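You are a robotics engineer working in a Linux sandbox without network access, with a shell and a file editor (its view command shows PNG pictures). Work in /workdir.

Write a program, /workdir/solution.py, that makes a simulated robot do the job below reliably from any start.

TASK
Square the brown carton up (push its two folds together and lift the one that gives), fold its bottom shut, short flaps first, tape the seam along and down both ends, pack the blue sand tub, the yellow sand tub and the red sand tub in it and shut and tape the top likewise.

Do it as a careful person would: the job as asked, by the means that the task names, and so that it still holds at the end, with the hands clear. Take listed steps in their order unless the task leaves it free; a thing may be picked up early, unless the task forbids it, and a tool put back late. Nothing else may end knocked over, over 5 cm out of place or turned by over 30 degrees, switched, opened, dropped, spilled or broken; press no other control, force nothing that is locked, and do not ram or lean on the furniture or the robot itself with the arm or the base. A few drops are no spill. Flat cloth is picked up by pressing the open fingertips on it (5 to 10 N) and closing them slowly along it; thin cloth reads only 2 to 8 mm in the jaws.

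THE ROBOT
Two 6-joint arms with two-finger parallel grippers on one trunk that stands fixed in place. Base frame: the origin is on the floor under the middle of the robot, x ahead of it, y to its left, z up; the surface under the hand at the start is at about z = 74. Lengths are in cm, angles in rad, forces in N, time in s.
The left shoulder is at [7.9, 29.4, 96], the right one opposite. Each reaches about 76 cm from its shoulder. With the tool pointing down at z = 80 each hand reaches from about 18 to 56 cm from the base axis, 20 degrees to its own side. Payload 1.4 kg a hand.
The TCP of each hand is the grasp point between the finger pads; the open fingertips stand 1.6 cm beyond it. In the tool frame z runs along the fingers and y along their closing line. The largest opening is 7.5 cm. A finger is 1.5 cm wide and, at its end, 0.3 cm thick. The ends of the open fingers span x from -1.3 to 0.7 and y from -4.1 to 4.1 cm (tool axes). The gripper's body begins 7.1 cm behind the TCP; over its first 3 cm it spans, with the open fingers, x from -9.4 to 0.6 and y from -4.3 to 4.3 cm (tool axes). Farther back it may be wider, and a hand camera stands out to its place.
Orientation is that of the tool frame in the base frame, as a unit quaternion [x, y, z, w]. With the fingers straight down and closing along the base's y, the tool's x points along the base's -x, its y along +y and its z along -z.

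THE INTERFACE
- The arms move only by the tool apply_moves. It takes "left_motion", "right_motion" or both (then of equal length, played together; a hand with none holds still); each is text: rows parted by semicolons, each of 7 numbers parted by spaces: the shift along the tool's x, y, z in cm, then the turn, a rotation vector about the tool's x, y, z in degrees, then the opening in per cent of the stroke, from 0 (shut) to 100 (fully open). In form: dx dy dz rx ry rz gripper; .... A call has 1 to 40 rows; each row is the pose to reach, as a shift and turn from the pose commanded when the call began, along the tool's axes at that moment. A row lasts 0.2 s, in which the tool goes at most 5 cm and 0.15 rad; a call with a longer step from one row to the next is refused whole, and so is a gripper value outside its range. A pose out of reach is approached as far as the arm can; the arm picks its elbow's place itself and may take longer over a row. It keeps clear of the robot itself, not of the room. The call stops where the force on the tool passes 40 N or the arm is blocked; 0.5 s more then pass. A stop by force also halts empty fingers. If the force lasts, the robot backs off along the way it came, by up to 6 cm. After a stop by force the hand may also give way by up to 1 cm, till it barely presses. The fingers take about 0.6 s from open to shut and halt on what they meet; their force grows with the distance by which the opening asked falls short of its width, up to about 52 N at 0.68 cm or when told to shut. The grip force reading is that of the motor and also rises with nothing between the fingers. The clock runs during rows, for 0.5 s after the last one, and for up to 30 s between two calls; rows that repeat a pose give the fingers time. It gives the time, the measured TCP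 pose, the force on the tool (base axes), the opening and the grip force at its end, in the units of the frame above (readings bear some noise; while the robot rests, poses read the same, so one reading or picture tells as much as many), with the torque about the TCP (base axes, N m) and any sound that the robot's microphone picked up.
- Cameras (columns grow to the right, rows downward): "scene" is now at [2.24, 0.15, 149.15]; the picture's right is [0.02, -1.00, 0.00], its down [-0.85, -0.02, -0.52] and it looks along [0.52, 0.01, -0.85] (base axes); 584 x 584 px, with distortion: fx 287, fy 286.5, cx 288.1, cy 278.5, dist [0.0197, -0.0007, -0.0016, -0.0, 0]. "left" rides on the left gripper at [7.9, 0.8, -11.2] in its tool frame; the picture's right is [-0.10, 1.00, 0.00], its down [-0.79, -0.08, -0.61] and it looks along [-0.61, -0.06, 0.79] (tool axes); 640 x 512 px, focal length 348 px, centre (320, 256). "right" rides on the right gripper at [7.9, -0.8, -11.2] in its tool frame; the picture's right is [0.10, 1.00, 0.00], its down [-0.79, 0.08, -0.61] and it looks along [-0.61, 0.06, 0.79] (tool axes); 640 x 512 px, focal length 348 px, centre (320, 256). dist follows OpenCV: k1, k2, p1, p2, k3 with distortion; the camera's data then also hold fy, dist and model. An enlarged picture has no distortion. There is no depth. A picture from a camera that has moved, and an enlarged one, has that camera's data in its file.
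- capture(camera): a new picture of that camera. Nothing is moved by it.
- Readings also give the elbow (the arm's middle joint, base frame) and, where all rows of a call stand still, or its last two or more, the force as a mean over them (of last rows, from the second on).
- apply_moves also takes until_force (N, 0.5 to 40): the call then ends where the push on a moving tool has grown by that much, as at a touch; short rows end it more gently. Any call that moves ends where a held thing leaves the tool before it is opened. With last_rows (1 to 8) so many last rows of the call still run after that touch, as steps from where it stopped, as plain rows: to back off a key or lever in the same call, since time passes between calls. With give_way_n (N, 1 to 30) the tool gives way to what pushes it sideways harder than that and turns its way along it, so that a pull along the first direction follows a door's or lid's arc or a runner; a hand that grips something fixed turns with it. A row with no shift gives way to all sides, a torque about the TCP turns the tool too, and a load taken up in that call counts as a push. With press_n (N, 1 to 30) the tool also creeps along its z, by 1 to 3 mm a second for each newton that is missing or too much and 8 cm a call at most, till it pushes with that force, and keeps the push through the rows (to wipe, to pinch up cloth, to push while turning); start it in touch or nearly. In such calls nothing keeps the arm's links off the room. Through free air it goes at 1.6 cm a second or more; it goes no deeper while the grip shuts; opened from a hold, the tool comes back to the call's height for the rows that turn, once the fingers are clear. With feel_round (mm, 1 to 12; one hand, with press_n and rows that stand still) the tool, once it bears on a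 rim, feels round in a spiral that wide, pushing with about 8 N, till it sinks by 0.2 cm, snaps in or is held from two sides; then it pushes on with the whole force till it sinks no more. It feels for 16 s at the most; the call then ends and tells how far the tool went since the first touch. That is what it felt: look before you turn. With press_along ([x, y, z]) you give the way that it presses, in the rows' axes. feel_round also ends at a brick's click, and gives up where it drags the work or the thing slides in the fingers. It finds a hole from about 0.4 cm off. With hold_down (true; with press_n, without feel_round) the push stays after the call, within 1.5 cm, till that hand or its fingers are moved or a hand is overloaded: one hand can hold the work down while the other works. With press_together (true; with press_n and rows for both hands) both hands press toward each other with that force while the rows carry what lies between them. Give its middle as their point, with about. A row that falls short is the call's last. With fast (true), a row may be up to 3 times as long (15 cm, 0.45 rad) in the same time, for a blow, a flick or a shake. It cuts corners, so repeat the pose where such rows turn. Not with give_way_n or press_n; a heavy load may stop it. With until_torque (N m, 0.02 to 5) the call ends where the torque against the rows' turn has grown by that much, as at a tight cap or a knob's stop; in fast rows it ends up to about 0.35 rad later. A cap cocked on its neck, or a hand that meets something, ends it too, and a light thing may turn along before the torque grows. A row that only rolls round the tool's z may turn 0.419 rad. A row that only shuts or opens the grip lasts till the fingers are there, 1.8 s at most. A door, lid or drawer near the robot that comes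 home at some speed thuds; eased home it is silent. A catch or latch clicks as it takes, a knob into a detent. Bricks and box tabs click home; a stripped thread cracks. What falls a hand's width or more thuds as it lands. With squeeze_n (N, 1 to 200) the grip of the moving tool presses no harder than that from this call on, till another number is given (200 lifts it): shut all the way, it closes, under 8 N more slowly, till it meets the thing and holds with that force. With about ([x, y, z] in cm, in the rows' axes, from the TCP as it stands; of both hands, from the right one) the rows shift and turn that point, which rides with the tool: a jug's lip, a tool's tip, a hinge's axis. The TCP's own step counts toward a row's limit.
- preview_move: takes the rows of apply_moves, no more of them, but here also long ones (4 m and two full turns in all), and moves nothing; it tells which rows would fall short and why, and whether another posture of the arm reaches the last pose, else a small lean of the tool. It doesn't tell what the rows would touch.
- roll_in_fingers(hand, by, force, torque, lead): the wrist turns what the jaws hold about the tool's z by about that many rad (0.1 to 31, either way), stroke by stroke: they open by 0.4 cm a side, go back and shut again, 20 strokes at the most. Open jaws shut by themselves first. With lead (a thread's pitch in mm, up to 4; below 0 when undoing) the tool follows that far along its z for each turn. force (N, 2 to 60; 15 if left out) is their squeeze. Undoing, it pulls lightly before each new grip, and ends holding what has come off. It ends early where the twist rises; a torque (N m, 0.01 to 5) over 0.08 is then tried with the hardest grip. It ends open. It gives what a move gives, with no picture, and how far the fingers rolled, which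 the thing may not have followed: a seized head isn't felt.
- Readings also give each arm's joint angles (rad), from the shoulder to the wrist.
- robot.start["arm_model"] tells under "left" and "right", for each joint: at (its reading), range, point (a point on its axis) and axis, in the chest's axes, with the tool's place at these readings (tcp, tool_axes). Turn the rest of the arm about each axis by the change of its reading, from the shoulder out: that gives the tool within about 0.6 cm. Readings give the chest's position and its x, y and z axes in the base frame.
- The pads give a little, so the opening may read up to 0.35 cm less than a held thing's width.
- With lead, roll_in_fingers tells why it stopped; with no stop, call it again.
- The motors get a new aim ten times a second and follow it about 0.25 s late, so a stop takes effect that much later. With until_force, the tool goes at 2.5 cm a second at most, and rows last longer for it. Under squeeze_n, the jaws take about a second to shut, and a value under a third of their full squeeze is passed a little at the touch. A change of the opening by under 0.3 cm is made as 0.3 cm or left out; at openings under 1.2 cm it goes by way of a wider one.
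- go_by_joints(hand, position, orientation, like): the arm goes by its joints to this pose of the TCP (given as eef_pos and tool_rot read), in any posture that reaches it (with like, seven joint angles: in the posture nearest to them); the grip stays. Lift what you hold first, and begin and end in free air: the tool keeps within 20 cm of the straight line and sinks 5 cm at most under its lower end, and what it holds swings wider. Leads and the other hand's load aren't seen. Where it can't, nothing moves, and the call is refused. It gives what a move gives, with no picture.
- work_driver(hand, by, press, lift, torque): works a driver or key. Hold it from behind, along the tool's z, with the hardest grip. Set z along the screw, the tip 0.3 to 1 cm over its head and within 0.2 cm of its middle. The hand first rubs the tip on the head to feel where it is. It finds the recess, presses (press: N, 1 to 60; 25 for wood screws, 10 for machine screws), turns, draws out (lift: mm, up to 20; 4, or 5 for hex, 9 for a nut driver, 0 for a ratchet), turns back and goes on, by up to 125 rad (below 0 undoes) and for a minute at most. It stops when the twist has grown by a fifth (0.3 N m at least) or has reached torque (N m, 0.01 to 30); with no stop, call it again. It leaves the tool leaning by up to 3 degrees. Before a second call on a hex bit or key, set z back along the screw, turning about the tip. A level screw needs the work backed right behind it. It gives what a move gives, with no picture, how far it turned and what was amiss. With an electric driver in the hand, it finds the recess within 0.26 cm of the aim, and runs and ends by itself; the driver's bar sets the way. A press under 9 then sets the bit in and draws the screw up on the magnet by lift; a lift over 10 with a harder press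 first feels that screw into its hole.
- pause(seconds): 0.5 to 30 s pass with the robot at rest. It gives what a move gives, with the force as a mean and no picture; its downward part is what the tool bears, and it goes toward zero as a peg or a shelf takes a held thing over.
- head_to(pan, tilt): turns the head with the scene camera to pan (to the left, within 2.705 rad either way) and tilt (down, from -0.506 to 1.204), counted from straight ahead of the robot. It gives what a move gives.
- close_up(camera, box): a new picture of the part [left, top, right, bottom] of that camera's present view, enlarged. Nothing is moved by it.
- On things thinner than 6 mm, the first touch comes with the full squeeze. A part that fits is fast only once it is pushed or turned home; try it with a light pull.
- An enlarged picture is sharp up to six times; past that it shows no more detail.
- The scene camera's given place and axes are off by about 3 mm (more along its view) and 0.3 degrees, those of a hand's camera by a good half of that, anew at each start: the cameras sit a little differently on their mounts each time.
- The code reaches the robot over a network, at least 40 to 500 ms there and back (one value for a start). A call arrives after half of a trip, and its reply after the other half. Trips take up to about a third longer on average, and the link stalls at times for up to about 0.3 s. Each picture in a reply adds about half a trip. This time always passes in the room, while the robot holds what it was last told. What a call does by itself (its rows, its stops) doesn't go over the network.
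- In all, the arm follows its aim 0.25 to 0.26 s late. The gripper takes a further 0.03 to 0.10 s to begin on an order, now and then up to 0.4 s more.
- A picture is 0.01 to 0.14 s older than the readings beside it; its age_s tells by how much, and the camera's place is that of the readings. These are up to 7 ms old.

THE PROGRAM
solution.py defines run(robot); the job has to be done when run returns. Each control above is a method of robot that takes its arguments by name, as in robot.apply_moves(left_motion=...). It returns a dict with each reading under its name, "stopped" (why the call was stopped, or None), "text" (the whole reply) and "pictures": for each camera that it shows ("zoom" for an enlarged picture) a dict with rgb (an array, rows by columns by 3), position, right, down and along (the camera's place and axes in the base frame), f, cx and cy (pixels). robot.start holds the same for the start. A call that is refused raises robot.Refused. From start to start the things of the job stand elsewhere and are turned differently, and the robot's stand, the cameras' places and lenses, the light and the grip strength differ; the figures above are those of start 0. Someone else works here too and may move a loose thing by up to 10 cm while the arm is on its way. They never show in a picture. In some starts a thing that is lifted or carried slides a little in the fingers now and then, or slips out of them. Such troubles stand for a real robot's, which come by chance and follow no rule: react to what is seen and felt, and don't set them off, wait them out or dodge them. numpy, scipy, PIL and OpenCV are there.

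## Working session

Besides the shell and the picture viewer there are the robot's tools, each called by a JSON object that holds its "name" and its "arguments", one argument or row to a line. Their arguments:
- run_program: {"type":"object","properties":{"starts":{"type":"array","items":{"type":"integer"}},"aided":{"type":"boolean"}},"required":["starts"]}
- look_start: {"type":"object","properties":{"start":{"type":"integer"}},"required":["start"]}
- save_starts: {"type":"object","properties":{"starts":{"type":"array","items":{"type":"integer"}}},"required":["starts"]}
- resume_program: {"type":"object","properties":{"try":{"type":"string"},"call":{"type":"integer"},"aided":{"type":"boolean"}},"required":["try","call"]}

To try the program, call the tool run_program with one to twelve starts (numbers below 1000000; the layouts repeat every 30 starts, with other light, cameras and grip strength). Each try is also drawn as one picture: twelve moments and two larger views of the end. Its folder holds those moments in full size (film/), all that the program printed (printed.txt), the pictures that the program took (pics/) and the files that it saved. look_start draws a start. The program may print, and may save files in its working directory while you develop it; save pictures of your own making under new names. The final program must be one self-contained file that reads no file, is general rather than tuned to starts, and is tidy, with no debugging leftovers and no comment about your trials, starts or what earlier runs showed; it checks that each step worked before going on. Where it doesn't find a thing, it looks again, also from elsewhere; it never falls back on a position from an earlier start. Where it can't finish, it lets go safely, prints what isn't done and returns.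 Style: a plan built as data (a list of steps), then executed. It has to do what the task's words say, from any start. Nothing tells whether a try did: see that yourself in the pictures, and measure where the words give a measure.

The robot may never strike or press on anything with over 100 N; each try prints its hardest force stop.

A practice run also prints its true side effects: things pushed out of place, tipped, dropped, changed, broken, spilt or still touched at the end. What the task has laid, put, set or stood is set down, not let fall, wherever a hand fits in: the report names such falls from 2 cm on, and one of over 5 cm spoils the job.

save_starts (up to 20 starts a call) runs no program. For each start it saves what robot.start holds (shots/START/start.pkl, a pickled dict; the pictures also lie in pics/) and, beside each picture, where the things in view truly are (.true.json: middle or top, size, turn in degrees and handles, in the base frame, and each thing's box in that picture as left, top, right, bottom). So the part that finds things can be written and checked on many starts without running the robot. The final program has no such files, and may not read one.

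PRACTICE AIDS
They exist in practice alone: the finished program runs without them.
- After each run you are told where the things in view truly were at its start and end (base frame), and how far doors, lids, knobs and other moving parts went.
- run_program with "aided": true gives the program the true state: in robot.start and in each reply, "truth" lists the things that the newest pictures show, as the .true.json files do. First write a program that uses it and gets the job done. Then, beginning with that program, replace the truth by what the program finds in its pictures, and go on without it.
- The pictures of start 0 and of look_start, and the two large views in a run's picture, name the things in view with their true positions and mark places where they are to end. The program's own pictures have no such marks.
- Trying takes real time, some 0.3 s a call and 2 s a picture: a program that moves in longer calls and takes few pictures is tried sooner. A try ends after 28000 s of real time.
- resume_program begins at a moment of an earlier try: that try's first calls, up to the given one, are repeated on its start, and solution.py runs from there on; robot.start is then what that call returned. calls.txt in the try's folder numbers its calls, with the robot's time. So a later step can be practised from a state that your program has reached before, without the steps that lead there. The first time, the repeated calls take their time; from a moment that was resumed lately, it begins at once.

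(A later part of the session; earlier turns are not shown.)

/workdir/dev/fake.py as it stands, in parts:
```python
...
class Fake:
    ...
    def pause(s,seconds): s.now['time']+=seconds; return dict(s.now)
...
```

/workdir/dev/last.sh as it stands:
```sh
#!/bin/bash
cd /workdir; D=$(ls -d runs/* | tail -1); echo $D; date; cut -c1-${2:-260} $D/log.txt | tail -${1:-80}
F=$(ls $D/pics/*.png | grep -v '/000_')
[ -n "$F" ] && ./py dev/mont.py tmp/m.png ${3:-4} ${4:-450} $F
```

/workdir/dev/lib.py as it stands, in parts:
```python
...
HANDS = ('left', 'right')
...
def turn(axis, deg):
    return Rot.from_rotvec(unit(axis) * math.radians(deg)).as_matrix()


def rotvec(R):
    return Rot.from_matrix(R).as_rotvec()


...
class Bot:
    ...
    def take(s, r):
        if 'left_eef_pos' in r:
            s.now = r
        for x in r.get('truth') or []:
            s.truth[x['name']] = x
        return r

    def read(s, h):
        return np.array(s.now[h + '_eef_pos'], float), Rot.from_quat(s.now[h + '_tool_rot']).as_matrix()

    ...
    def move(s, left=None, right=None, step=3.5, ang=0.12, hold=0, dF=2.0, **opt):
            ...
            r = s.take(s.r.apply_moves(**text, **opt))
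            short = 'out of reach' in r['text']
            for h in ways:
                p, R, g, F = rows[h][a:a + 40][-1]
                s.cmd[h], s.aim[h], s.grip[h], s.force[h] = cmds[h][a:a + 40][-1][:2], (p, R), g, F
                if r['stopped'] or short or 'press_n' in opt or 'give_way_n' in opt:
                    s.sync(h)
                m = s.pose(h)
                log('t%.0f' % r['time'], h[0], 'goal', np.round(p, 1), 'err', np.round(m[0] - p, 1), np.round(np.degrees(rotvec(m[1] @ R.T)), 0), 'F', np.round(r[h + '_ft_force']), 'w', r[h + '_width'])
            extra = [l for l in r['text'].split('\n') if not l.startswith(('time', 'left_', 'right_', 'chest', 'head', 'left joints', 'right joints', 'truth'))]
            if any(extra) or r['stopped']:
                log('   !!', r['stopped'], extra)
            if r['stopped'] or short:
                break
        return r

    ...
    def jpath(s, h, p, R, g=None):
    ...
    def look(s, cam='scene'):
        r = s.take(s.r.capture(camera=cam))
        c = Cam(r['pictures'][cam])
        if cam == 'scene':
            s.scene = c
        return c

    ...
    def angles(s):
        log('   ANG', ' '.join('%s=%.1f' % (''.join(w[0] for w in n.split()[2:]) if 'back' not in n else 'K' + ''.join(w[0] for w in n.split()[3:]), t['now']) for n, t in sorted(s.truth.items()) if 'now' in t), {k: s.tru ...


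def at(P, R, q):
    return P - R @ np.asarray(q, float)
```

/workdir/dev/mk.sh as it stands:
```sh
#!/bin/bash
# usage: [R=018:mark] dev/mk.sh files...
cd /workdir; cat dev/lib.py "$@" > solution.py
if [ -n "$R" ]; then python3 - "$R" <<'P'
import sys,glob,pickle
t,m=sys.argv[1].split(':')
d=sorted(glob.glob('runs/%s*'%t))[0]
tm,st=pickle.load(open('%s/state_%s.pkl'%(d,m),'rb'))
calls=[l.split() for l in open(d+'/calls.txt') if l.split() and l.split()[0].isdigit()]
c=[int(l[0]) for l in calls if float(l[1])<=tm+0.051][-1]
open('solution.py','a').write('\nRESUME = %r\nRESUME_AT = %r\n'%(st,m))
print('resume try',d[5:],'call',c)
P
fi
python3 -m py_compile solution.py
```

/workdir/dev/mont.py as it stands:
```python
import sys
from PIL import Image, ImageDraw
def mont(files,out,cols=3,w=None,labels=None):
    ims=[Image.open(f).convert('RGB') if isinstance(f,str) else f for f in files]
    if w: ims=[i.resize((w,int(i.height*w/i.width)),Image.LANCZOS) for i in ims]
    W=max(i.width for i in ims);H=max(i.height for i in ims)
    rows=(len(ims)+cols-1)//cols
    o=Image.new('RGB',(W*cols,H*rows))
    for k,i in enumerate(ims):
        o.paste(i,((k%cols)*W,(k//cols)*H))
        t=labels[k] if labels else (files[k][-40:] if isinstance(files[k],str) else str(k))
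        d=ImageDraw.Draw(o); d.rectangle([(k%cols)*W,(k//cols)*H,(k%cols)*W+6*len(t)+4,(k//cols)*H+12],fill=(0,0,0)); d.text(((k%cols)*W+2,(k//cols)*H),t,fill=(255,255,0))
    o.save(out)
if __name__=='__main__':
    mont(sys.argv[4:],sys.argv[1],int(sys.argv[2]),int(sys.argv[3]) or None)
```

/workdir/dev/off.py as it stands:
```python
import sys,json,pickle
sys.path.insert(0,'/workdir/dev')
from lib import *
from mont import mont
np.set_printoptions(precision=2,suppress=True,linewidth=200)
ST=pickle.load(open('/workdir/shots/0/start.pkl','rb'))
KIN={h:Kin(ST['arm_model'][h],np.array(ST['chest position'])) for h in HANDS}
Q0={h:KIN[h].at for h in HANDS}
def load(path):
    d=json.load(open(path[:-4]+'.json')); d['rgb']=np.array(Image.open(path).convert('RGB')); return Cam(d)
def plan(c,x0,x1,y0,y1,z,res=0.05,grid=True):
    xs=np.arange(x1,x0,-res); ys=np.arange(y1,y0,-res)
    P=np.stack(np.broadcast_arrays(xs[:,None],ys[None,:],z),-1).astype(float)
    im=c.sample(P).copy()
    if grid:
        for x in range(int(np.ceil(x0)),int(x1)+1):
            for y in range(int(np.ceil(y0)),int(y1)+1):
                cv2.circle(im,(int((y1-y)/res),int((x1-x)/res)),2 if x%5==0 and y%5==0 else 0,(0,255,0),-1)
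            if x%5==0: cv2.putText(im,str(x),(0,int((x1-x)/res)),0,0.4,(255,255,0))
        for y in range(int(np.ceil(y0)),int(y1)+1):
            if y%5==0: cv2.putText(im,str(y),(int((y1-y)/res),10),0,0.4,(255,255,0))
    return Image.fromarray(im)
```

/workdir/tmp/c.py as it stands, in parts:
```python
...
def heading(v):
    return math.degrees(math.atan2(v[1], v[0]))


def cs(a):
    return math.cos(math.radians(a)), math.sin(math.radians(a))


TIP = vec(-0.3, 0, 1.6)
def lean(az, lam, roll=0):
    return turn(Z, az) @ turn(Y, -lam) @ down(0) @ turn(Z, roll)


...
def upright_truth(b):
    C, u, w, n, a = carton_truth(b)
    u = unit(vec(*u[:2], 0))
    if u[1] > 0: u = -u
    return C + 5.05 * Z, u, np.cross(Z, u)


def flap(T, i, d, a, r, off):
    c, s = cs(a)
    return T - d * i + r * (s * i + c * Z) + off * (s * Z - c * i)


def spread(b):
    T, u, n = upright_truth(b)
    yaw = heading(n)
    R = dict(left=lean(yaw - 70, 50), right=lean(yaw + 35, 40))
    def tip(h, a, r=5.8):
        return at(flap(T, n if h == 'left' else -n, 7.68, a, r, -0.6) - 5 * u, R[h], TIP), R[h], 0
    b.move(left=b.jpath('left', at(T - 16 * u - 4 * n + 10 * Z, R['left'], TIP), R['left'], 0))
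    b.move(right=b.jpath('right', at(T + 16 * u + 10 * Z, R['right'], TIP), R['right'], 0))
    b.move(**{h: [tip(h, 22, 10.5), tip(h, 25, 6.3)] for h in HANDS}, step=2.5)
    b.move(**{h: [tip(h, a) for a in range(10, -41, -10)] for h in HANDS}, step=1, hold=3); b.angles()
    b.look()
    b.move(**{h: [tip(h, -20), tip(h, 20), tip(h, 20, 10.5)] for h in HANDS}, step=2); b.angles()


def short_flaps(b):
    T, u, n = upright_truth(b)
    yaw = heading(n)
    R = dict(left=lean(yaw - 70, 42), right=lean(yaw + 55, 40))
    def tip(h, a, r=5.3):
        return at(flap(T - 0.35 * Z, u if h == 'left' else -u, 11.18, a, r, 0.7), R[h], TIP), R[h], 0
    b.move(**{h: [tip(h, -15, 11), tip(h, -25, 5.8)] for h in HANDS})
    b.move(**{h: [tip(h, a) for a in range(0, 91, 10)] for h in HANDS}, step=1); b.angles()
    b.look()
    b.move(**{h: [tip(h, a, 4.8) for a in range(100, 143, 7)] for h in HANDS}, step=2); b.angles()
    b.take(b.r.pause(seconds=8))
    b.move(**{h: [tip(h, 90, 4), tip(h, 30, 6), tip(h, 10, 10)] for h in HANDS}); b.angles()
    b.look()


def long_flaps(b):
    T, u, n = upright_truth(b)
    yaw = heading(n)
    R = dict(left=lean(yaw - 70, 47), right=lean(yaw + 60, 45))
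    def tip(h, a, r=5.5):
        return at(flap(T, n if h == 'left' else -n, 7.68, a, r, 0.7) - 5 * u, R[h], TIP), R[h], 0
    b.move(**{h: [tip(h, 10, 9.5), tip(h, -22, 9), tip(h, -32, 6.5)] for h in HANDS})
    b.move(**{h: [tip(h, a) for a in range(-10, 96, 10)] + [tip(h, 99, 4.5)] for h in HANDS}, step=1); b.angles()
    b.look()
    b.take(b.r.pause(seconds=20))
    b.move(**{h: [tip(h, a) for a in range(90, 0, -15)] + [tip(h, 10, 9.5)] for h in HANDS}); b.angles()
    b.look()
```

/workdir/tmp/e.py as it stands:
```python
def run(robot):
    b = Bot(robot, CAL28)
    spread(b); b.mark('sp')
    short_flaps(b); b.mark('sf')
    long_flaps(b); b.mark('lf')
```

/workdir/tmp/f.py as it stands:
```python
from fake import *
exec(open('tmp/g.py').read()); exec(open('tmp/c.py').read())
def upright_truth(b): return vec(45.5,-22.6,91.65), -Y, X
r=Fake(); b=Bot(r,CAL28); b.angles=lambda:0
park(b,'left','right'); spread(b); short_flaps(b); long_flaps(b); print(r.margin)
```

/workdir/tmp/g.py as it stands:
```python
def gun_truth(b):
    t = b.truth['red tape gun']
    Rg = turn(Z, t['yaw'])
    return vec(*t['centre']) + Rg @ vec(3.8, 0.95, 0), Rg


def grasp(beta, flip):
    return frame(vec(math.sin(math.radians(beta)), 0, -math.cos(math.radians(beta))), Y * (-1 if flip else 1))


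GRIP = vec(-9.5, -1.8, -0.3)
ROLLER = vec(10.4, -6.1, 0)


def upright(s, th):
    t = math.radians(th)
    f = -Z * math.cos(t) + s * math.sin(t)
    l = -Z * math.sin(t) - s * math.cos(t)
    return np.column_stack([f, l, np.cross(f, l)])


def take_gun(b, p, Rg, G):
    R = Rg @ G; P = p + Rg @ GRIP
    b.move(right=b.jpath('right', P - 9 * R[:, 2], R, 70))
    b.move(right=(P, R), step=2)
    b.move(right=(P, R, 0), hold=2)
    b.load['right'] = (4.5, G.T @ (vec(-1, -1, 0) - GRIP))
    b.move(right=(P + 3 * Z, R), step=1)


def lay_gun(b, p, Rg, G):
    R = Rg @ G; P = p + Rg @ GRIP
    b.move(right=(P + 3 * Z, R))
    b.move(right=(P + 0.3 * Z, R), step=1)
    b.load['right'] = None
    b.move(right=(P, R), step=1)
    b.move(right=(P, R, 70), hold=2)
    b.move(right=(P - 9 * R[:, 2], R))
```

```bash
cd /workdir && ls runs/023_start28/pics runs/023_start28/film runs/022_start28/pics; ./py - <<'E'
from off import *
a=Image.open('start0/pics/000_left.png').convert('RGB')
import glob
f=sorted(glob.glob('runs/023_start28/pics/*.png'))[-2]
b=Image.open(f).convert('RGB').crop((150,100,420,316)).resize((640,512),Image.LANCZOS)
m=Image.new('RGB',(1280,512)); m.paste(a,(0,0)); m.paste(b,(640,0)); m.save('tmp/m.png'); print(f)
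E
```

```text
runs/022_start28/pics:
037_scene.json
037_scene.png
042_scene.json
042_scene.png
047_scene.json
047_scene.png
048_scene.json
048_scene.png
052_scene.json
052_scene.png
057_scene.json
057_scene.png

runs/023_start28/film:
00_63s.png
01_69s.png
02_69s.png
03_69s.png
04_76s.png
05_76s.png
06_83s.png
07_83s.png
08_83s.png
09_86s.png
10_86s.png
11_86s.png

runs/023_start28/pics:
038_scene.json
038_scene.png
045_scene.json
045_scene.png
047_scene.json
047_scene.png
runs/023_start28/pics/045_scene.png
```

View /workdir/tmp/m.png

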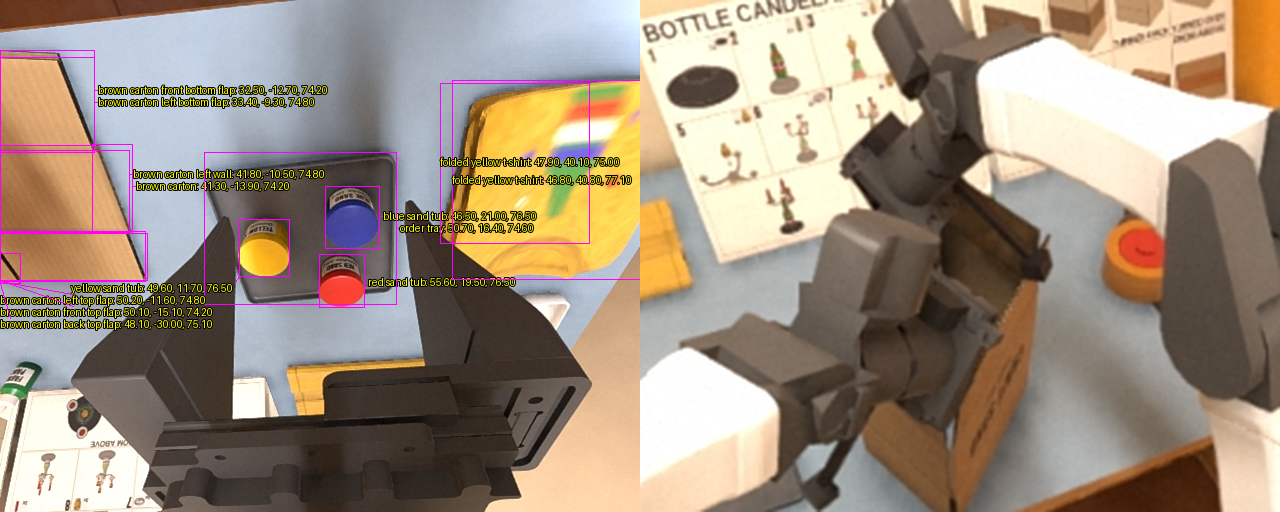

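```bash
cd /workdir
python3 - <<'E'
s=open('/workdir/tmp/c.py').read()
a=s.index("def spread"); c=s.index("def short_flaps")
s=s[:a]+'''def spread(b):
    T, u, n = upright_truth(b)
    yaw = heading(n)
    RR = lean(yaw + 30, 40)
    def pin(a, r=6.0, g=0):
        return flap(T, n, 7.68, a, r, 0) - 6.5 * u, turn(u, -a) @ lean(yaw - 90, 48), g
    def tip(a, r=6.0):
        return at(flap(T, -n, 7.68, a, r, -0.6) - 5 * u, RR, TIP), RR, 0
    b.move(left=b.jpath('left', *pin(-10, 12, 50)))
    b.move(left=[pin(0, 9, 50), pin(0, 6, 50), pin(0)], hold=1, step=2)
    b.move(right=b.jpath('right', at(T + 16 * u + 10 * Z, RR, TIP), RR, 0))
    b.move(right=[tip(22, 10.5), tip(25, 6.5)], step=2.5)
    b.move(left=[pin(min(0, a)) for a in range(10, -36, -5)], right=[tip(a) for a in range(10, -36, -5)], step=1, hold=6); b.angles()
    b.look()
    b.move(left=[pin(-20), pin(-8), pin(-8)], right=[tip(-20), tip(20), tip(20, 10.5)], step=2); b.angles()
    b.move(left=[pin(-8, 6, 50), pin(-8, 6, 50), pin(-10, 11, 50)], step=2); b.angles()


'''+s[c:]
open('/workdir/tmp/c.py','w').write(s)
E
./py tmp/f.py | cut -c1-120 | tail -4;R=021:st dev/mk.sh tmp/g.py tmp/c.py tmp/e.py; ./py - <<'E'
from lib import *
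print(turn(-Y,20)@(-Z), 'a=-20 should point +x')
E
```

```text
t46 r goal [ 48.  -18.8  92.6] err [ 0.  0. -0.] [ 0. -0.  0.] F [1. 0. 0.] w 0.0
t68 l goal [ 38.3 -16.3 102. ] err [ 0. -0. -0.] [-0.  0.  0.] F [-1.  0.  0.] w 0.0
t68 r goal [ 51.5 -18.8 102. ] err [-0.  0. -0.] [ 0. -0.  0.] F [1. 0. 0.] w 0.0
0.23643118729026202
resume try 021_start28 call 24
[ 0.34202014  0.         -0.93969262] a=-20 should point +x
```

{"name": "resume_program", "arguments": {
  "try": "021_start28",
  "call": 24,
  "aided": true
}}

```text
start 28: the program ran to its end; ended at 141 s after 24 calls; force stops 0; side effects: sand carton back bottom is still touched; sand carton front bottom is still touched; picture: runs/024_start28/film.png
truly, at the start (base frame, cm): brown carton middle [51.5, -16.0, 74.2], turned -90.0 degrees; blue sand tub middle [49.5, 13.7, 76.5], turned -109.0 degrees; brown carton inside top [47.0, -16.0, 81.8], turned -90.0 degrees; yellow sand tub middle [52.3, 4.3, 76.5], turned -71.0 degrees; red sand tub middle [58.5, 12.0, 76.5], turned -102.0 degrees; brown carton left bottom flap middle [43.0, -12.5, 74.8], turned to 0.0 degrees (shut 90.0, open 0.0); brown carton front bottom flap middle [42.6, -16.0, 74.2], turned to 0.0 degrees (shut 90.0, open 0.0); brown carton back bottom flap middle [42.6, -31.0, 75.1], turned to 0.0 degrees (shut 90.0, open 0.0); brown carton left wall middle [51.5, -12.5, 74.8], turned to 2.0 degrees (shut 90.0, open 0.0); brown carton back wall middle [51.5, -31.0, 75.1], turned to 178.0 degrees (shut 90.0, open 0.0); brown carton left top flap middle [60.0, -12.5, 74.8], turned to 0.0 degrees (shut 90.0, open 0.0); brown carton front top flap middle [60.4, -16.0, 74.2], turned to 0.0 degrees (shut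 90.0, open 0.0); folded yellow t-shirt middle [51.8, 35.8, 77.1], turned -89.0 degrees; folded yellow t-shirt middle [52.9, 35.1, 75.0], turned -91.0 degrees; brown carton back top flap middle [60.4, -31.0, 75.1], turned to 0.0 degrees (shut 90.0, open 0.0); order tray middle [53.5, 9.0, 74.6], turned -90.0 degrees
truly, at the end (base frame, cm): brown carton middle [36.2, -25.8, 89.3], turned -93.0 degrees; blue sand tub middle [49.5, 13.7, 76.5], turned -109.0 degrees; yellow sand tub middle [52.3, 4.3, 76.5], turned -71.0 degrees; red sand tub middle [58.5, 12.0, 76.5], turned -102.0 degrees; brown carton front bottom flap middle [36.8, -27.4, 98.0], turned to 0.4 degrees (shut 90.0, open 0.0); brown carton back bottom flap middle [51.6, -27.7, 97.0], turned to 6.7 degrees (shut 90.0, open 0.0); brown carton left bottom flap middle [44.9, -16.6, 99.0], turned to 1.8 degrees (shut 90.0, open 0.0); brown carton back wall middle [51.5, -26.2, 88.3], turned to 89.4 degrees (shut 90.0, open 0.0); brown carton left wall middle [44.4, -15.0, 90.7], turned to 90.6 degrees (shut 90.0, open 0.0); brown carton right bottom flap middle [43.8, -34.8, 93.8], turned to 61.7 degrees (shut 90.0, open 0.0); brown carton front top flap middle [35.7, -24.3, 80.6], turned to 0.6 degrees (shut 90.0, open 0.0); brown carton right wall middle [43.3, -37.0, 86.9], turned to 90.6 degrees (shut 90.0, open 0.0); brown carton left top flap middle [43.9, -13.5, 82.3], turned to -0.0 degrees (shut 90.0, open 0.0); brown carton back top flap middle [50.9, -24.7, 79.5], turned to 0.9 degrees (shut 90.0, open 0.0); red tape gun middle [56.0, -53.9, 76.9], turned 5.0 degrees; order tray middle [53.5, 9.0, 74.6], turned -90.0 degrees
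truly, parts that move: brown carton left bottom flap turns from 90 (shut) to 0 (open) degrees: 0 at the start, 0 to 12.2 on the way, 1.8 at the end; brown carton front bottom flap turns from 90 (shut) to 0 (open) degrees: 0 at the start, -34.8 to 0.6 on the way, 0.4 at the end; brown carton back bottom flap turns from 90 (shut) to 0 (open) degrees: 0 at the start, -6.3 to 10.6 on the way, 6.7 at the end; brown carton left wall turns from 90 (shut) to 0 (open) degrees: 2 at the start, 2 to 92.5 on the way, 90.6 at the end; brown carton back wall turns from 90 (shut) to 0 (open) degrees: 178 at the start, 87.5 to 178 on the way, 89.4 at the end; brown carton left top flap turns from 90 (shut) to 0 (open) degrees: 0 at the start, 0 to 0 on the way, -0 at the end; brown carton front top flap turns from 90 (shut) to 0 (open) degrees: 0 at the start, -5.2 to 0.6 on the way, 0.6 at the end; brown carton back top flap turns from 90 (shut) to 0 (open) degrees: 0 at the start, 0 to 11.1 on the way, 0.9 at the end
```

```bash
cd /workdir && dev/last.sh
```

```text
runs/024_start28
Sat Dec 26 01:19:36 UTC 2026
CARTON [ 45.5 -22.6  86.6] [ 0.04 -1.   -0.  ] [-0. -0. -1.] 92.0
   ANG Kbf=6.7 Kw=88.0 fbf=0.1 ftf=0.2 rbf=1.0 rtf=0.0 rw=92.0 {'centre': [37.8, -23.2, 86.6], 'yaw': -88.0, 'tilt': 90}
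t73 l goal [ 35.4 -16.5 103.5] err [-0.2  0.1  0.2] [0. 0. 1.] F [ 2. -1.  2.] w 3.81
t76 l goal [ 37.5 -16.4  97.6] err [-0.   0.1 -0.2] [ 0.  0. -0.] F [ 0.  0. -0.] w 0.25
t79 r goal [ 45.  -39.3 102.7] err [0. 0. 0.] [-0.  0. -0.] F [-5.  3. -4.] w 0.0
t82 r goal [ 48.6 -18.1  98.3] err [0.2 0.2 0.2] [-0. -0.  0.] F [-3.  0. -0.] w 0.0
t86 l goal [ 34.1 -16.6  96.6] err [1.3 0.5 0. ] [-0. -0.  3.] F [ 4. -3.  1.] w 0.25
t86 r goal [ 54.8 -17.9  97.9] err [-1.5  0.1 -0.5] [-0.  4.  0.] F [-6. -0. -0.] w 0.0
   ANG Kbf=-6.3 Ktf=1.3 Kw=91.9 fbf=-34.8 ftf=-0.3 lbf=1.3 ltf=-0.0 lw=88.1 rbf=1.0 rtf=0.0 rw=88.1 {'centre': [39.3, -22.5, 86.7], 'yaw': -85.0, 'tilt': 90}
t89 l goal [ 36.7 -16.5  97.6] err [ 0.1  0.2 -0. ] [ 0. -1.  0.] F [-2.  3.  1.] w 0.25
t89 r goal [ 47.7 -18.2 102.3] err [-0.  -0.1 -0.3] [-0.  0.  0.] F [-3.  0. -2.] w 0.0
   ANG Kbf=-1.0 Ktf=0.6 Kw=92.1 fbf=-9.3 ftf=-0.3 lbf=1.3 ltf=-0.0 lw=87.9 rbf=1.0 rtf=0.0 rw=87.9 {'centre': [37.7, -23.1, 86.8], 'yaw': -88.0, 'tilt': 91}
t91 l goal [ 35.6 -16.5 102.5] err [ 0.1  0.2 -0.2] [0. 0. 0.] F [-4.  7. -4.] w 3.75
   ANG Kbf=-0.9 Ktf=0.6 Kw=92.1 fbf=-11.4 ftf=-0.2 lbf=1.3 ltf=-0.0 lw=87.9 rbf=1.0 rtf=0.0 rw=87.9 {'centre': [37.5, -23.0, 86.6], 'yaw': -88.0, 'tilt': 90}
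MARK sp 90.8
CARTON [ 45.2 -23.   86.6] [ 0.04 -1.   -0.  ] [-0. -0. -1.] 87.9
   ANG Kbf=-0.9 Ktf=0.6 Kw=92.1 fbf=-11.4 ftf=-0.2 lbf=1.3 ltf=-0.0 lw=87.9 rbf=1.0 rtf=0.0 rw=87.9 {'centre': [37.5, -23.0, 86.6], 'yaw': -88.0, 'tilt': 90}
t94 l goal [44.1 -7.5 97.2] err [ 0.1  0.1 -0.3] [ 0.  0. -0.] F [ 4. -2.  2.] w 0.0
t94 r goal [ 45.1 -38.3  97.3] err [ 0.2 -0.1 -0.3] [ 0.  0. -0.] F [ 3. -2.  1.] w 0.0
t97 l goal [ 44.4 -15.9  93. ] err [2.2 3.9 0.8] [ 6. -2.  5.] F [1. 6. 5.] w 0.0
t97 r goal [ 44.7 -29.9  93. ] err [ 1.9 -2.8  1.8] [-5. -6. -3.] F [ 2. -8.  9.] w 0.0
   ANG Kbf=-2.7 Ktf=3.9 Kw=95.4 fbf=-11.4 ftf=-1.8 lbf=12.1 ltf=-0.0 lw=84.6 rbf=49.9 rtf=0.0 rw=84.6 {'centre': [38.0, -23.1, 86.6], 'yaw': -86.0, 'tilt': 90}
t100 l goal [ 44.4 -14.1  88.9] err [ 0.6 -0.1  1.5] [-1. -2.  1.] F [-1.  2.  1.] w 0.0
t100 r goal [ 44.8 -31.7  89. ] err [1.1 0.1 1. ] [ 1. -3.  0.] F [ 0. -1.  2.] w 0.0
   ANG Kbf=-1.0 Ktf=0.9 Kw=92.7 fbf=-11.4 ftf=-0.0 lbf=1.9 ltf=-0.0 lw=87.3 rbf=107.2 rtf=0.0 rw=87.3 {'centre': [38.1, -28.3, 86.6], 'yaw': -85.0, 'tilt': 90}
t110 l goal [ 44.3 -11.6 102.3] err [-0.   0.2 -0.1] [0. 0. 0.] F [-8.  9. -5.] w 0.0
t110 r goal [ 44.9 -34.2 102.3] err [ 0.   0.1 -0.2] [-0. -0.  0.] F [-6.  2. -4.] w 0.0
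   ANG Kbf=-1.0 Ktf=0.6 Kw=92.4 fbf=-11.4 ftf=0.6 lbf=1.8 ltf=-0.0 lw=87.6 rbf=61.8 rtf=0.0 rw=87.6 {'centre': [37.7, -28.3, 86.6], 'yaw': -86.0, 'tilt': 90}
MARK sf 110.3
CARTON [ 45.4 -28.1  86.6] [ 0.07 -1.   -0.  ] [-0. -0. -1.] 87.6
   ANG Kbf=-1.0 Ktf=0.6 Kw=92.4 fbf=-11.4 ftf=0.6 lbf=1.8 ltf=-0.0 lw=87.6 rbf=61.8 rtf=0.0 rw=87.6 {'centre': [37.7, -28.3, 86.6], 'yaw': -86.0, 'tilt': 90}
t113 l goal [ 32.8 -22.7  97.7] err [-0. -0. -0.] [ 0.  0. -0.] F [ 5. -9.  2.] w 0.0
t113 r goal [ 56.1 -23.5  97.7] err [ 0.1 -0.2 -0. ] [-0.  0.  0.] F [ 8. -1.  2.] w 0.0
t117 l goal [ 41.3 -22.1  92.5] err [-3.5 -2.2  5.3] [-6.  2. -5.] F [-6. -0. 12.] w 0.0
t117 r goal [ 47.6 -24.1  92.6] err [ 5.9 -0.2  6.2] [ -1. -20.   2.] F [2. 1. 9.] w 0.0
   ANG Kbf=10.5 Ktf=11.1 Kw=87.5 fbf=0.6 ftf=-5.2 lbf=1.8 ltf=-0.0 lw=92.5 rbf=62.1 rtf=0.0 rw=92.5 {'centre': [38.6, -30.0, 86.6], 'yaw': -86.0, 'tilt': 90}
t141 l goal [ 37.8 -22.3 102. ] err [-1.2 -0.1 -0.4] [ 1.  2. -2.] F [-8. 11. -5.] w 0.0
t141 r goal [ 51.1 -23.8 102. ] err [ 0.9 -0.3  0.3] [-0. -3.  0.] F [-6.  1. -3.] w 0.0
   ANG Kbf=6.7 Ktf=0.9 Kw=89.4 fbf=0.4 ftf=0.6 lbf=1.8 ltf=-0.0 lw=90.6 rbf=61.7 rtf=0.0 rw=90.6 {'centre': [36.2, -25.8, 89.3], 'yaw': -93.0, 'tilt': 94}
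MARK lf 140.6
```

```bash
cd /workdir
python3 - <<'E'
s=open('/workdir/tmp/c.py').read()
a=s.index("def short_flaps"); c=s.index("def long_flaps")
s=s[:a]+'''def push(i, a, r, k):
    c, s = cs(a)
    return k * math.radians(np.clip(a, 0, 52)) / r * 100 * (c * i - s * Z)


def short_flaps(b):
    T, u, n = upright_truth(b)
    yaw = heading(n)
    R0 = dict(left=lean(yaw - 65, 42), right=lean(yaw + 55, 40))
    R1 = dict(left=lean(yaw - 45, 40), right=lean(yaw + 45, 28))
    def tip(h, a, r=6.2, k=0.4):
        i = u if h == 'left' else -u
        t = np.clip((a - 50) / 60, 0, 1)
        R = R0[h] @ Rot.from_rotvec(t * rotvec(R0[h].T @ R1[h])).as_matrix()
        return at(flap(T - 0.35 * Z, i, 11.18, a, r, 0.8), R, TIP), R, 0, push(i, a, r, k)
    b.move(**{h: [tip(h, -15, 11), tip(h, -20, 6.6)] for h in HANDS})
    for A in ((0, 10, 20, 30), (40, 50, 60), (70, 80, 90), (100, 110, 120), (130, 138)):
        b.move(**{h: [tip(h, a) for a in A] for h in HANDS}, step=1); b.angles()
    b.look()
    b.take(b.r.pause(seconds=8))
    b.move(**{h: [tip(h, 110, k=0.2), tip(h, 85, k=0), tip(h, 30, 7, 0), tip(h, 10, 10, 0)] for h in HANDS}); b.angles()


'''+s[c:]
s=s.replace('''    def tip(h, a, r=5.5):
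        return at(flap(T, n if h == 'left' else -n, 7.68, a, r, 0.7) - 5 * u, R[h], TIP), R[h], 0
    b.move(**{h: [tip(h, 10, 9.5), tip(h, -22, 9), tip(h, -32, 6.5)] for h in HANDS})
    b.move(**{h: [tip(h, a) for a in range(-10, 96, 10)] + [tip(h, 99, 4.5)] for h in HANDS}, step=1); b.angles()
    b.look()
    b.take(b.r.pause(seconds=20))
    b.move(**{h: [tip(h, a) for a in range(90, 0, -15)] + [tip(h, 10, 9.5)] for h in HANDS}); b.angles()
    b.look()
''','''    def tip(h, a, r=5.8, k=0.55):
        i = n if h == 'left' else -n
        return at(flap(T, i, 7.68, a, r, 0.7) - 5 * u, R[h], TIP), R[h], 0, push(i, a, r, k)
    b.move(**{h: [tip(h, 10, 9.5, 0), tip(h, -25, 9), tip(h, -35, 6.5)] for h in HANDS})
    for A in ((-10, 0, 10, 20, 30), (40, 50, 60), (70, 80, 90)):
        b.move(**{h: [tip(h, a) for a in A] for h in HANDS}, step=1); b.angles()
    b.look()
''')
open('/workdir/tmp/c.py','w').write(s)
s=open('/workdir/dev/lib.py').read()
s=s.replace("np.round(m[0] - p, 1), np.round(np.degrees(rotvec(m[1] @ R.T)), 0), 'F'","np.round(m[0] - p, 1), np.round(np.degrees(rotvec(m[1] @ R.T)), 0), *(('ff', np.round(F, 1)) if F.any() else ()), 'F'")
open('/workdir/dev/lib.py','w').write(s)
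E
./py tmp/f.py | cut -c1-120 | tail -2; sed -i '/spread(b)/d' tmp/e.py; R=024:sp dev/mk.sh tmp/g.py tmp/c.py tmp/e.py
```

```text
t53 r goal [ 46.7 -18.8  93.3] err [-2.7 -1.1 -3.5] [-4.  8. -1.] ff [-0.   0.  -8.6] F [1. 0. 0.] w 0.0
0.23478389516967924
resume try 024_start28 call 33
```

{"name": "resume_program", "arguments": {
  "try": "024_start28",
  "call": 33,
  "aided": true
}}

```text
start 28: the program ran to its end; ended at 126 s after 16 calls; force stops 0; side effects: sand carton left bottom is still touched; sand carton back bottom is still touched; picture: runs/025_start28/film.png
truly, at the start (base frame, cm): brown carton middle [51.5, -16.0, 74.2], turned -90.0 degrees; blue sand tub middle [49.5, 13.7, 76.5], turned -109.0 degrees; brown carton inside top [47.0, -16.0, 81.8], turned -90.0 degrees; yellow sand tub middle [52.3, 4.3, 76.5], turned -71.0 degrees; red sand tub middle [58.5, 12.0, 76.5], turned -102.0 degrees; brown carton left bottom flap middle [43.0, -12.5, 74.8], turned to 0.0 degrees (shut 90.0, open 0.0); brown carton front bottom flap middle [42.6, -16.0, 74.2], turned to 0.0 degrees (shut 90.0, open 0.0); brown carton back bottom flap middle [42.6, -31.0, 75.1], turned to 0.0 degrees (shut 90.0, open 0.0); brown carton left wall middle [51.5, -12.5, 74.8], turned to 2.0 degrees (shut 90.0, open 0.0); brown carton back wall middle [51.5, -31.0, 75.1], turned to 178.0 degrees (shut 90.0, open 0.0); brown carton left top flap middle [60.0, -12.5, 74.8], turned to 0.0 degrees (shut 90.0, open 0.0); brown carton front top flap middle [60.4, -16.0, 74.2], turned to 0.0 degrees (shut 90.0, open 0.0); folded yellow t-shirt middle [51.8, 35.8, 77.1], turned -89.0 degrees; folded yellow t-shirt middle [52.9, 35.1, 75.0],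 turned -91.0 degrees; brown carton back top flap middle [60.4, -31.0, 75.1], turned to 0.0 degrees (shut 90.0, open 0.0); order tray middle [53.5, 9.0, 74.6], turned -90.0 degrees
truly, at the end (base frame, cm): brown carton middle [34.0, -23.0, 86.7], turned -81.0 degrees; blue sand tub middle [49.5, 13.7, 76.5], turned -109.0 degrees; brown carton inside top [41.7, -21.8, 90.9], turned -81.0 degrees; yellow sand tub middle [52.3, 4.3, 76.5], turned -71.0 degrees; red sand tub middle [58.5, 12.0, 76.5], turned -102.0 degrees; brown carton left bottom flap middle [40.3, -13.9, 88.5], turned to 134.0 degrees (shut 90.0, open 0.0); brown carton back bottom flap middle [46.7, -21.7, 94.0], turned to 47.7 degrees (shut 90.0, open 0.0); brown carton left wall middle [40.0, -11.1, 86.5], turned to 87.4 degrees (shut 90.0, open 0.0); brown carton back wall middle [49.3, -21.3, 86.3], turned to 92.6 degrees (shut 90.0, open 0.0); brown carton left top flap middle [39.7, -11.2, 78.0], turned to -0.0 degrees (shut 90.0, open 0.0); brown carton right bottom flap middle [43.0, -29.4, 91.2], turned to 89.3 degrees (shut 90.0, open 0.0); brown carton front bottom flap middle [33.2, -23.2, 95.4], turned to -15.8 degrees (shut 90.0, open 0.0); brown carton front top flap middle [33.7, -23.1, 77.8], turned to -0.5 degrees (shut 90.0, open 0.0); brown carton back top flap middle [47.9, -21.5, 77.6], turned to 17.4 degrees (shut 90.0, open 0.0); order tray middle [53.5, 9.0, 74.6], turned -90.0 degrees; green fabric paint middle [78.0, -37.0, 77.9], turned -90.0 degrees
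truly, parts that move: brown carton left bottom flap turns from 90 (shut) to 0 (open) degrees: 0 at the start, 0 to 143.8 on the way, 134 at the end; brown carton front bottom flap turns from 90 (shut) to 0 (open) degrees: 0 at the start, -34.8 to 0.2 on the way, -15.8 at the end; brown carton back bottom flap turns from 90 (shut) to 0 (open) degrees: 0 at the start, -6.3 to 47.7 on the way, 47.7 at the end; brown carton left wall turns from 90 (shut) to 0 (open) degrees: 2 at the start, 2 to 92 on the way, 87.4 at the end; brown carton back wall turns from 90 (shut) to 0 (open) degrees: 178 at the start, 88 to 178 on the way, 92.6 at the end; brown carton left top flap turns from 90 (shut) to 0 (open) degrees: 0 at the start, 0 to 0 on the way, -0 at the end; brown carton front top flap turns from 90 (shut) to 0 (open) degrees: 0 at the start, -0.5 to 2.3 on the way, -0.5 at the end; brown carton back top flap turns from 90 (shut) to 0 (open) degrees: 0 at the start, -0.6 to 17.4 on the way, 17.4 at the end
```

```bash
cd /workdir && dev/last.sh
```

```text
runs/025_start28
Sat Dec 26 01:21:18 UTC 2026
CARTON [ 45.2 -23.   86.6] [ 0.04 -1.   -0.  ] [-0. -0. -1.] 87.9
   ANG Kbf=-0.9 Ktf=0.6 Kw=92.1 fbf=-11.4 ftf=-0.2 lbf=1.3 ltf=-0.0 lw=87.9 rbf=1.0 rtf=0.0 rw=87.9 {'centre': [37.5, -23.0, 86.6], 'yaw': -88.0, 'tilt': 90}
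t94 l goal [44.  -7.6 98.2] err [0.2 0.1 0. ] [-0.  0. -0.] F [ 4. -2.  4.] w 0.0
t94 r goal [ 45.1 -38.2  98.3] err [ 0.1 -0.1 -0.2] [-0.  0.  0.] F [ 8. -6.  3.] w 0.0
t96 l goal [ 44.2 -13.1  98.1] err [ 0.6  1.  -0.5] [2. 0. 1.] ff [ 0.1 -2.9 -1.7] F [-2.  8.  0.] w 0.0
t96 r goal [ 44.8 -32.8  98.1] err [ 0.1 -0.6 -0.2] [-0.  0. -1.] ff [-0.1  2.9 -1.7] F [ 2. -6.  3.] w 0.0
   ANG Kbf=-0.9 Ktf=0.6 Kw=92.2 fbf=-11.4 ftf=-0.2 lbf=15.9 ltf=-0.0 lw=87.8 rbf=19.1 rtf=0.0 rw=87.8 {'centre': [37.6, -22.7, 86.6], 'yaw': -88.0, 'tilt': 90}
t98 l goal [ 44.3 -15.7  96.1] err [ 0.1  1.4 -0.7] [3. 1. 1.] ff [ 0.1 -2.9 -5.1] F [-4.  9.  4.] w 0.0
t98 r goal [ 44.7 -30.2  96.2] err [ 0.2 -0.5 -0.4] [-1.  0. -0.] ff [-0.1  2.9 -5.1] F [ 3. -4.  4.] w 0.0
   ANG Kbf=-0.9 Ktf=0.2 Kw=93.5 fbf=-11.4 ftf=0.6 lbf=48.0 ltf=-0.0 lw=86.5 rbf=56.0 rtf=0.0 rw=86.5 {'centre': [37.4, -22.7, 86.6], 'yaw': -88.0, 'tilt': 90}
t100 l goal [ 44.1 -17.   93.1] err [ 0.2  1.8 -0.5] [3. 1. 1.] ff [ 0.  -0.  -5.9] F [-6. 12.  2.] w 0.0
t100 r goal [ 44.7 -28.8  93.3] err [ 0.3 -0.9 -0.2] [-2. -1. -1.] ff [-0.   0.  -5.9] F [-0. -2.  5.] w 0.0
   ANG Kbf=-0.9 Ktf=1.0 Kw=92.6 fbf=-11.6 ftf=-0.2 lbf=100.2 ltf=-0.0 lw=87.4 rbf=89.7 rtf=0.0 rw=87.4 {'centre': [37.6, -22.8, 86.6], 'yaw': -88.0, 'tilt': 90}
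t102 l goal [ 44.  -16.7  89.9] err [-0.5  1.1 -1.6] [3. 2. 0.] ff [-0.1  2.9 -5.1] F [ 1. -6.  5.] w 0.0
t102 r goal [ 44.7 -29.1  90.2] err [-0.4 -0.7 -0.7] [-1.  1. -1.] ff [ 0.1 -2.9 -5.1] F [1. 2. 4.] w 0.0
   ANG Kbf=-0.9 Ktf=0.9 Kw=92.6 fbf=-11.6 ftf=-0.0 lbf=143.8 ltf=-0.0 lw=87.4 rbf=128.8 rtf=0.0 rw=87.4 {'centre': [37.6, -22.8, 86.6], 'yaw': -88.0, 'tilt': 90}
t104 l goal [ 44.  -15.7  88.3] err [-0.4 -0.   0.2] [ 1.  1. -0.] ff [-0.2  4.3 -3.9] F [  2. -12.   6.] w 0.0
t104 r goal [ 44.7 -30.1  88.5] err [-0.4 -1.  -0.4] [-2.  1. -1.] ff [ 0.2 -4.3 -3.9] F [-3.  4.  2.] w 0.0
   ANG Kbf=-0.9 Ktf=0.9 Kw=92.6 fbf=-11.6 ftf=-0.0 lbf=140.8 ltf=-0.0 lw=87.4 rbf=147.5 rtf=0.0 rw=87.4 {'centre': [37.6, -22.8, 86.6], 'yaw': -88.0, 'tilt': 90}
t116 l goal [ 44.2 -11.6 102.3] err [-0.2 -0.1 -0.5] [ 0.  0. -0.] F [-8.  9. -5.] w 0.0
t116 r goal [ 44.9 -34.2 102.3] err [ 0.   0.1 -0.3] [-0. -0.  0.] F [-4.  2. -3.] w 0.0
   ANG Kbf=-0.9 Ktf=0.7 Kw=92.6 fbf=-11.7 ftf=0.1 lbf=83.9 ltf=-0.0 lw=87.4 rbf=89.4 rtf=0.0 rw=87.4 {'centre': [37.5, -22.6, 86.6], 'yaw': -88.0, 'tilt': 90}
MARK sf 115.7
CARTON [ 45.2 -22.7  86.6] [ 0.03 -1.   -0.  ] [-0. -0. -1.] 87.4
   ANG Kbf=-0.9 Ktf=0.7 Kw=92.6 fbf=-11.7 ftf=0.1 lbf=83.9 ltf=-0.0 lw=87.4 rbf=89.4 rtf=0.0 rw=87.4 {'centre': [37.5, -22.6, 86.6], 'yaw': -88.0, 'tilt': 90}
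t118 l goal [ 32.5 -16.8  97.4] err [ 0.5 -0.5  0.7] [-2. -1.  0.] F [ 3. -3.  2.] w 0.0
t118 r goal [ 56.4 -18.5  97.5] err [0.1 0.2 0.6] [ 0. -0.  0.] F [-8.  1. -2.] w 0.0
t122 l goal [ 39.1 -16.6  97.9] err [ 2.1  1.1 -1. ] [ 2. -2.  4.] ff [ 4.3  0.1 -2.5] F [-7.  9. -4.] w 0.0
t122 r goal [ 49.8 -18.7  97.9] err [-1.7  0.3 -0.5] [ 1.  5. -0.] ff [-4.3 -0.1 -2.5] F [3. 0. 6.] w 0.0
   ANG Kbf=5.2 Ktf=-0.6 Kw=92.6 fbf=-15.9 ftf=2.3 lbf=83.6 ltf=-0.0 lw=87.4 rbf=89.3 rtf=0.0 rw=87.4 {'centre': [31.6, -23.8, 86.6], 'yaw': -80.0, 'tilt': 90}
t124 l goal [ 41.5 -16.5  96. ] err [ 0.4  1.7 -2.6] [5. 1. 2.] ff [ 4.3  0.1 -7.5] F [-3.  0.  4.] w 0.0
t124 r goal [ 47.4 -18.8  96.1] err [-0.4  0.2  1. ] [ 1.  1. -0.] ff [-4.3 -0.1 -7.5] F [ 4. -0. 13.] w 0.0
   ANG Kbf=14.3 Ktf=-0.1 Kw=92.0 fbf=-15.9 ftf=2.3 lbf=86.9 ltf=-0.0 lw=88.0 rbf=89.3 rtf=0.0 rw=88.0 {'centre': [31.4, -23.6, 86.6], 'yaw': -81.0, 'tilt': 90}
t126 l goal [ 42.6 -16.5  93.2] err [-2.6  1.4 -4. ] [ 6.  6. -2.] ff [ 0.   0.  -8.6] F [-9.  5. -0.] w 0.0
t126 r goal [ 46.3 -18.8  93.3] err [0.9 0.1 0.9] [ 1. -3. -0.] ff [-0.  -0.  -8.6] F [ 2.  1. 10.] w 0.0
   ANG Kbf=47.6 Ktf=17.4 Kw=92.6 fbf=-15.8 ftf=-0.5 lbf=134.1 ltf=-0.0 lw=87.4 rbf=89.3 rtf=0.0 rw=87.4 {'centre': [34.0, -23.0, 86.7], 'yaw': -81.0, 'tilt': 92}
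MARK lf 125.9
```

```bash
cd /workdir
python3 - <<'E'
s=open('/workdir/tmp/c.py').read()
s=s.replace("[tip(h, 10, 9.5, 0), tip(h, -25, 9), tip(h, -35, 6.5)] for h in HANDS})","[tip(h, 5, 11.5, 0), tip(h, -18 if h == 'right' else -28, 11.5), tip(h, -22 if h == 'right' else -35, 6.5)] for h in HANDS}); b.angles()")
open('/workdir/tmp/c.py','w').write(s)
E
./py tmp/f.py | cut -c1-120 | tail -2; sed -i '/short_flaps(b)/d' tmp/e.py; R=025:sf dev/mk.sh tmp/g.py tmp/c.py tmp/e.py
```

```text
t53 r goal [ 46.7 -18.8  93.3] err [-2.7 -1.1 -3.5] [-4.  8. -1.] ff [-0.   0.  -8.6] F [1. 0. 0.] w 0.0
0.23478389516967924
resume try 025_start28 call 43
```

{"name": "resume_program", "arguments": {
  "try": "025_start28",
  "call": 43,
  "aided": true
}}

```text
start 28: the program ran to its end; ended at 126 s after 6 calls; force stops 0; side effects: sand carton is still touched; sand carton back bottom is still touched; sand carton front bottom is still touched; picture: runs/026_start28/film.png
truly, at the start (base frame, cm): brown carton middle [51.5, -16.0, 74.2], turned -90.0 degrees; blue sand tub middle [49.5, 13.7, 76.5], turned -109.0 degrees; brown carton inside top [47.0, -16.0, 81.8], turned -90.0 degrees; yellow sand tub middle [52.3, 4.3, 76.5], turned -71.0 degrees; red sand tub middle [58.5, 12.0, 76.5], turned -102.0 degrees; brown carton left bottom flap middle [43.0, -12.5, 74.8], turned to 0.0 degrees (shut 90.0, open 0.0); brown carton front bottom flap middle [42.6, -16.0, 74.2], turned to 0.0 degrees (shut 90.0, open 0.0); brown carton back bottom flap middle [42.6, -31.0, 75.1], turned to 0.0 degrees (shut 90.0, open 0.0); brown carton left wall middle [51.5, -12.5, 74.8], turned to 2.0 degrees (shut 90.0, open 0.0); brown carton back wall middle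 [51.5, -31.0, 75.1], turned to 178.0 degrees (shut 90.0, open 0.0); brown carton left top flap middle [60.0, -12.5, 74.8], turned to 0.0 degrees (shut 90.0, open 0.0); brown carton front top flap middle [60.4, -16.0, 74.2], turned to 0.0 degrees (shut 90.0, open 0.0); folded yellow t-shirt middle [51.8, 35.8, 77.1], turned -89.0 degrees; folded yellow t-shirt middle [52.9, 35.1, 75.0], turned -91.0 degrees; brown carton back top flap middle [60.4, -31.0, 75.1], turned to 0.0 degrees (shut 90.0, open 0.0); order tray middle [53.5, 9.0, 74.6], turned -90.0 degrees
truly, at the end (base frame, cm): brown carton middle [38.6, -22.9, 86.6], turned -91.0 degrees; blue sand tub middle [49.5, 13.7, 76.5], turned -109.0 degrees; yellow sand tub middle [52.3, 4.3, 76.5], turned -71.0 degrees; brown carton back bottom flap middle [50.2, -23.1, 92.2], turned to 81.4 degrees (shut 90.0, open 0.0); brown carton left bottom flap middle [46.3, -15.6, 91.3], turned to 89.1 degrees (shut 90.0, open 0.0); brown carton front bottom flap middle [41.3, -22.9, 94.4], turned to 44.0 degrees (shut 90.0, open 0.0); brown carton back wall middle [53.9, -23.1, 86.5], turned to 90.5 degrees (shut 90.0, open 0.0); brown carton left wall middle [46.4, -11.8, 86.6], turned to 89.5 degrees (shut 90.0, open 0.0); brown carton right bottom flap middle [46.2, -30.4, 91.3], turned to 89.3 degrees (shut 90.0, open 0.0); brown carton front top flap middle [38.1, -22.9, 77.7], turned to -5.4 degrees (shut 90.0, open 0.0); brown carton right wall middle [46.1, -34.2, 86.6], turned to 89.5 degrees (shut 90.0, open 0.0); brown carton back top flap middle [53.1, -23.1, 77.7], turned to 12.0 degrees (shut 90.0, open 0.0); brown carton left top flap middle [46.3, -11.8, 78.1], turned to -0.0 degrees (shut 90.0, open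 0.0); brown carton right top flap middle [46.1, -34.2, 78.1], turned to 0.0 degrees (shut 90.0, open 0.0); order tray middle [53.5, 9.0, 74.6], turned -90.0 degrees; green fabric paint middle [78.0, -37.0, 77.9], turned -90.0 degrees
truly, parts that move: brown carton left bottom flap turns from 90 (shut) to 0 (open) degrees: 0 at the start, 0 to 143.8 on the way, 89.1 at the end; brown carton front bottom flap turns from 90 (shut) to 0 (open) degrees: 0 at the start, -11.7 to 51.3 on the way, 44 at the end; brown carton back bottom flap turns from 90 (shut) to 0 (open) degrees: 0 at the start, -0.9 to 81.4 on the way, 81.4 at the end; brown carton left wall turns from 90 (shut) to 0 (open) degrees: 2 at the start, 2 to 89.5 on the way, 89.5 at the end; brown carton back wall turns from 90 (shut) to 0 (open) degrees: 178 at the start, 90.5 to 178 on the way, 90.5 at the end; brown carton left top flap turns from 90 (shut) to 0 (open) degrees: 0 at the start, 0 to 0 on the way, -0 at the end; brown carton front top flap turns from 90 (shut) to 0 (open) degrees: 0 at the start, -5.4 to 0.6 on the way, -5.4 at the end; brown carton back top flap turns from 90 (shut) to 0 (open) degrees: 0 at the start, 0 to 12 on the way, 12 at the end
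```

```bash
cd /workdir && dev/last.sh
```

```text
runs/026_start28
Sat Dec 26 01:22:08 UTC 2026
CARTON [ 45.2 -22.7  86.6] [ 0.03 -1.   -0.  ] [-0. -0. -1.] 87.4
   ANG Kbf=-0.9 Ktf=0.7 Kw=92.6 fbf=-11.7 ftf=0.1 lbf=83.9 ltf=-0.0 lw=87.4 rbf=89.4 rtf=0.0 rw=87.4 {'centre': [37.5, -22.6, 86.6], 'yaw': -88.0, 'tilt': 90}
t119 l goal [ 32.5 -16.8  97.4] err [0.  0.  0.4] [-0. -0. -0.] F [ 0. -0.  4.] w 0.0
t119 r goal [ 55.1 -18.6  98.3] err [-0.  -0.  -0.1] [0. 0. 0.] F [ 8. -0.  3.] w 0.0
   ANG Kbf=-0.2 Ktf=0.7 Kw=92.6 fbf=-11.7 ftf=0.2 lbf=83.8 ltf=-0.0 lw=87.4 rbf=89.3 rtf=0.0 rw=87.4 {'centre': [37.5, -22.6, 86.6], 'yaw': -88.0, 'tilt': 90}
t122 l goal [ 39.1 -16.6  97.9] err [-0.8  0.1 -0. ] [ 1.  1. -0.] ff [ 4.3  0.1 -2.5] F [-10.   6.   1.] w 0.0
t122 r goal [ 49.8 -18.7  97.9] err [ 0.  -0.  -0.1] [-0.  0. -0.] ff [-4.3 -0.1 -2.5] F [ 8. -0.  4.] w 0.0
   ANG Kbf=29.6 Ktf=1.2 Kw=90.9 fbf=20.0 ftf=0.4 lbf=84.2 ltf=-0.0 lw=89.1 rbf=89.3 rtf=0.0 rw=89.1 {'centre': [36.9, -22.9, 86.6], 'yaw': -90.0, 'tilt': 90}
t124 l goal [ 41.5 -16.5  96. ] err [-1.4 -0.1 -0.1] [ 0.  2. -2.] ff [ 4.3  0.1 -7.5] F [-6.  0.  9.] w 0.0
t124 r goal [ 47.4 -18.8  96.1] err [ 0.2 -0.1 -0.6] [-0.  1. -1.] ff [-4.3 -0.1 -7.5] F [ 4. -1.  4.] w 0.0
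   ANG Kbf=63.7 Ktf=2.2 Kw=90.6 fbf=51.3 ftf=-0.6 lbf=87.7 ltf=-0.0 lw=89.4 rbf=89.3 rtf=0.0 rw=89.4 {'centre': [37.0, -22.9, 86.6], 'yaw': -90.0, 'tilt': 90}
t126 l goal [ 42.6 -16.5  93.2] err [-4.2 -0.5 -0.1] [ 1.  7. -4.] ff [ 0.   0.  -8.6] F [-2. -0. 13.] w 0.0
t126 r goal [ 46.3 -18.8  93.3] err [ 1.4 -0.8  0.8] [-2. -3. -3.] ff [-0.  -0.  -8.6] F [ 4.  0. 11.] w 0.0
   ANG Kbf=81.4 Ktf=12.0 Kw=90.5 fbf=44.0 ftf=-5.4 lbf=89.1 ltf=-0.0 lw=89.5 rbf=89.3 rtf=0.0 rw=89.5 {'centre': [38.6, -22.9, 86.6], 'yaw': -91.0, 'tilt': 90}
MARK lf 125.8
```

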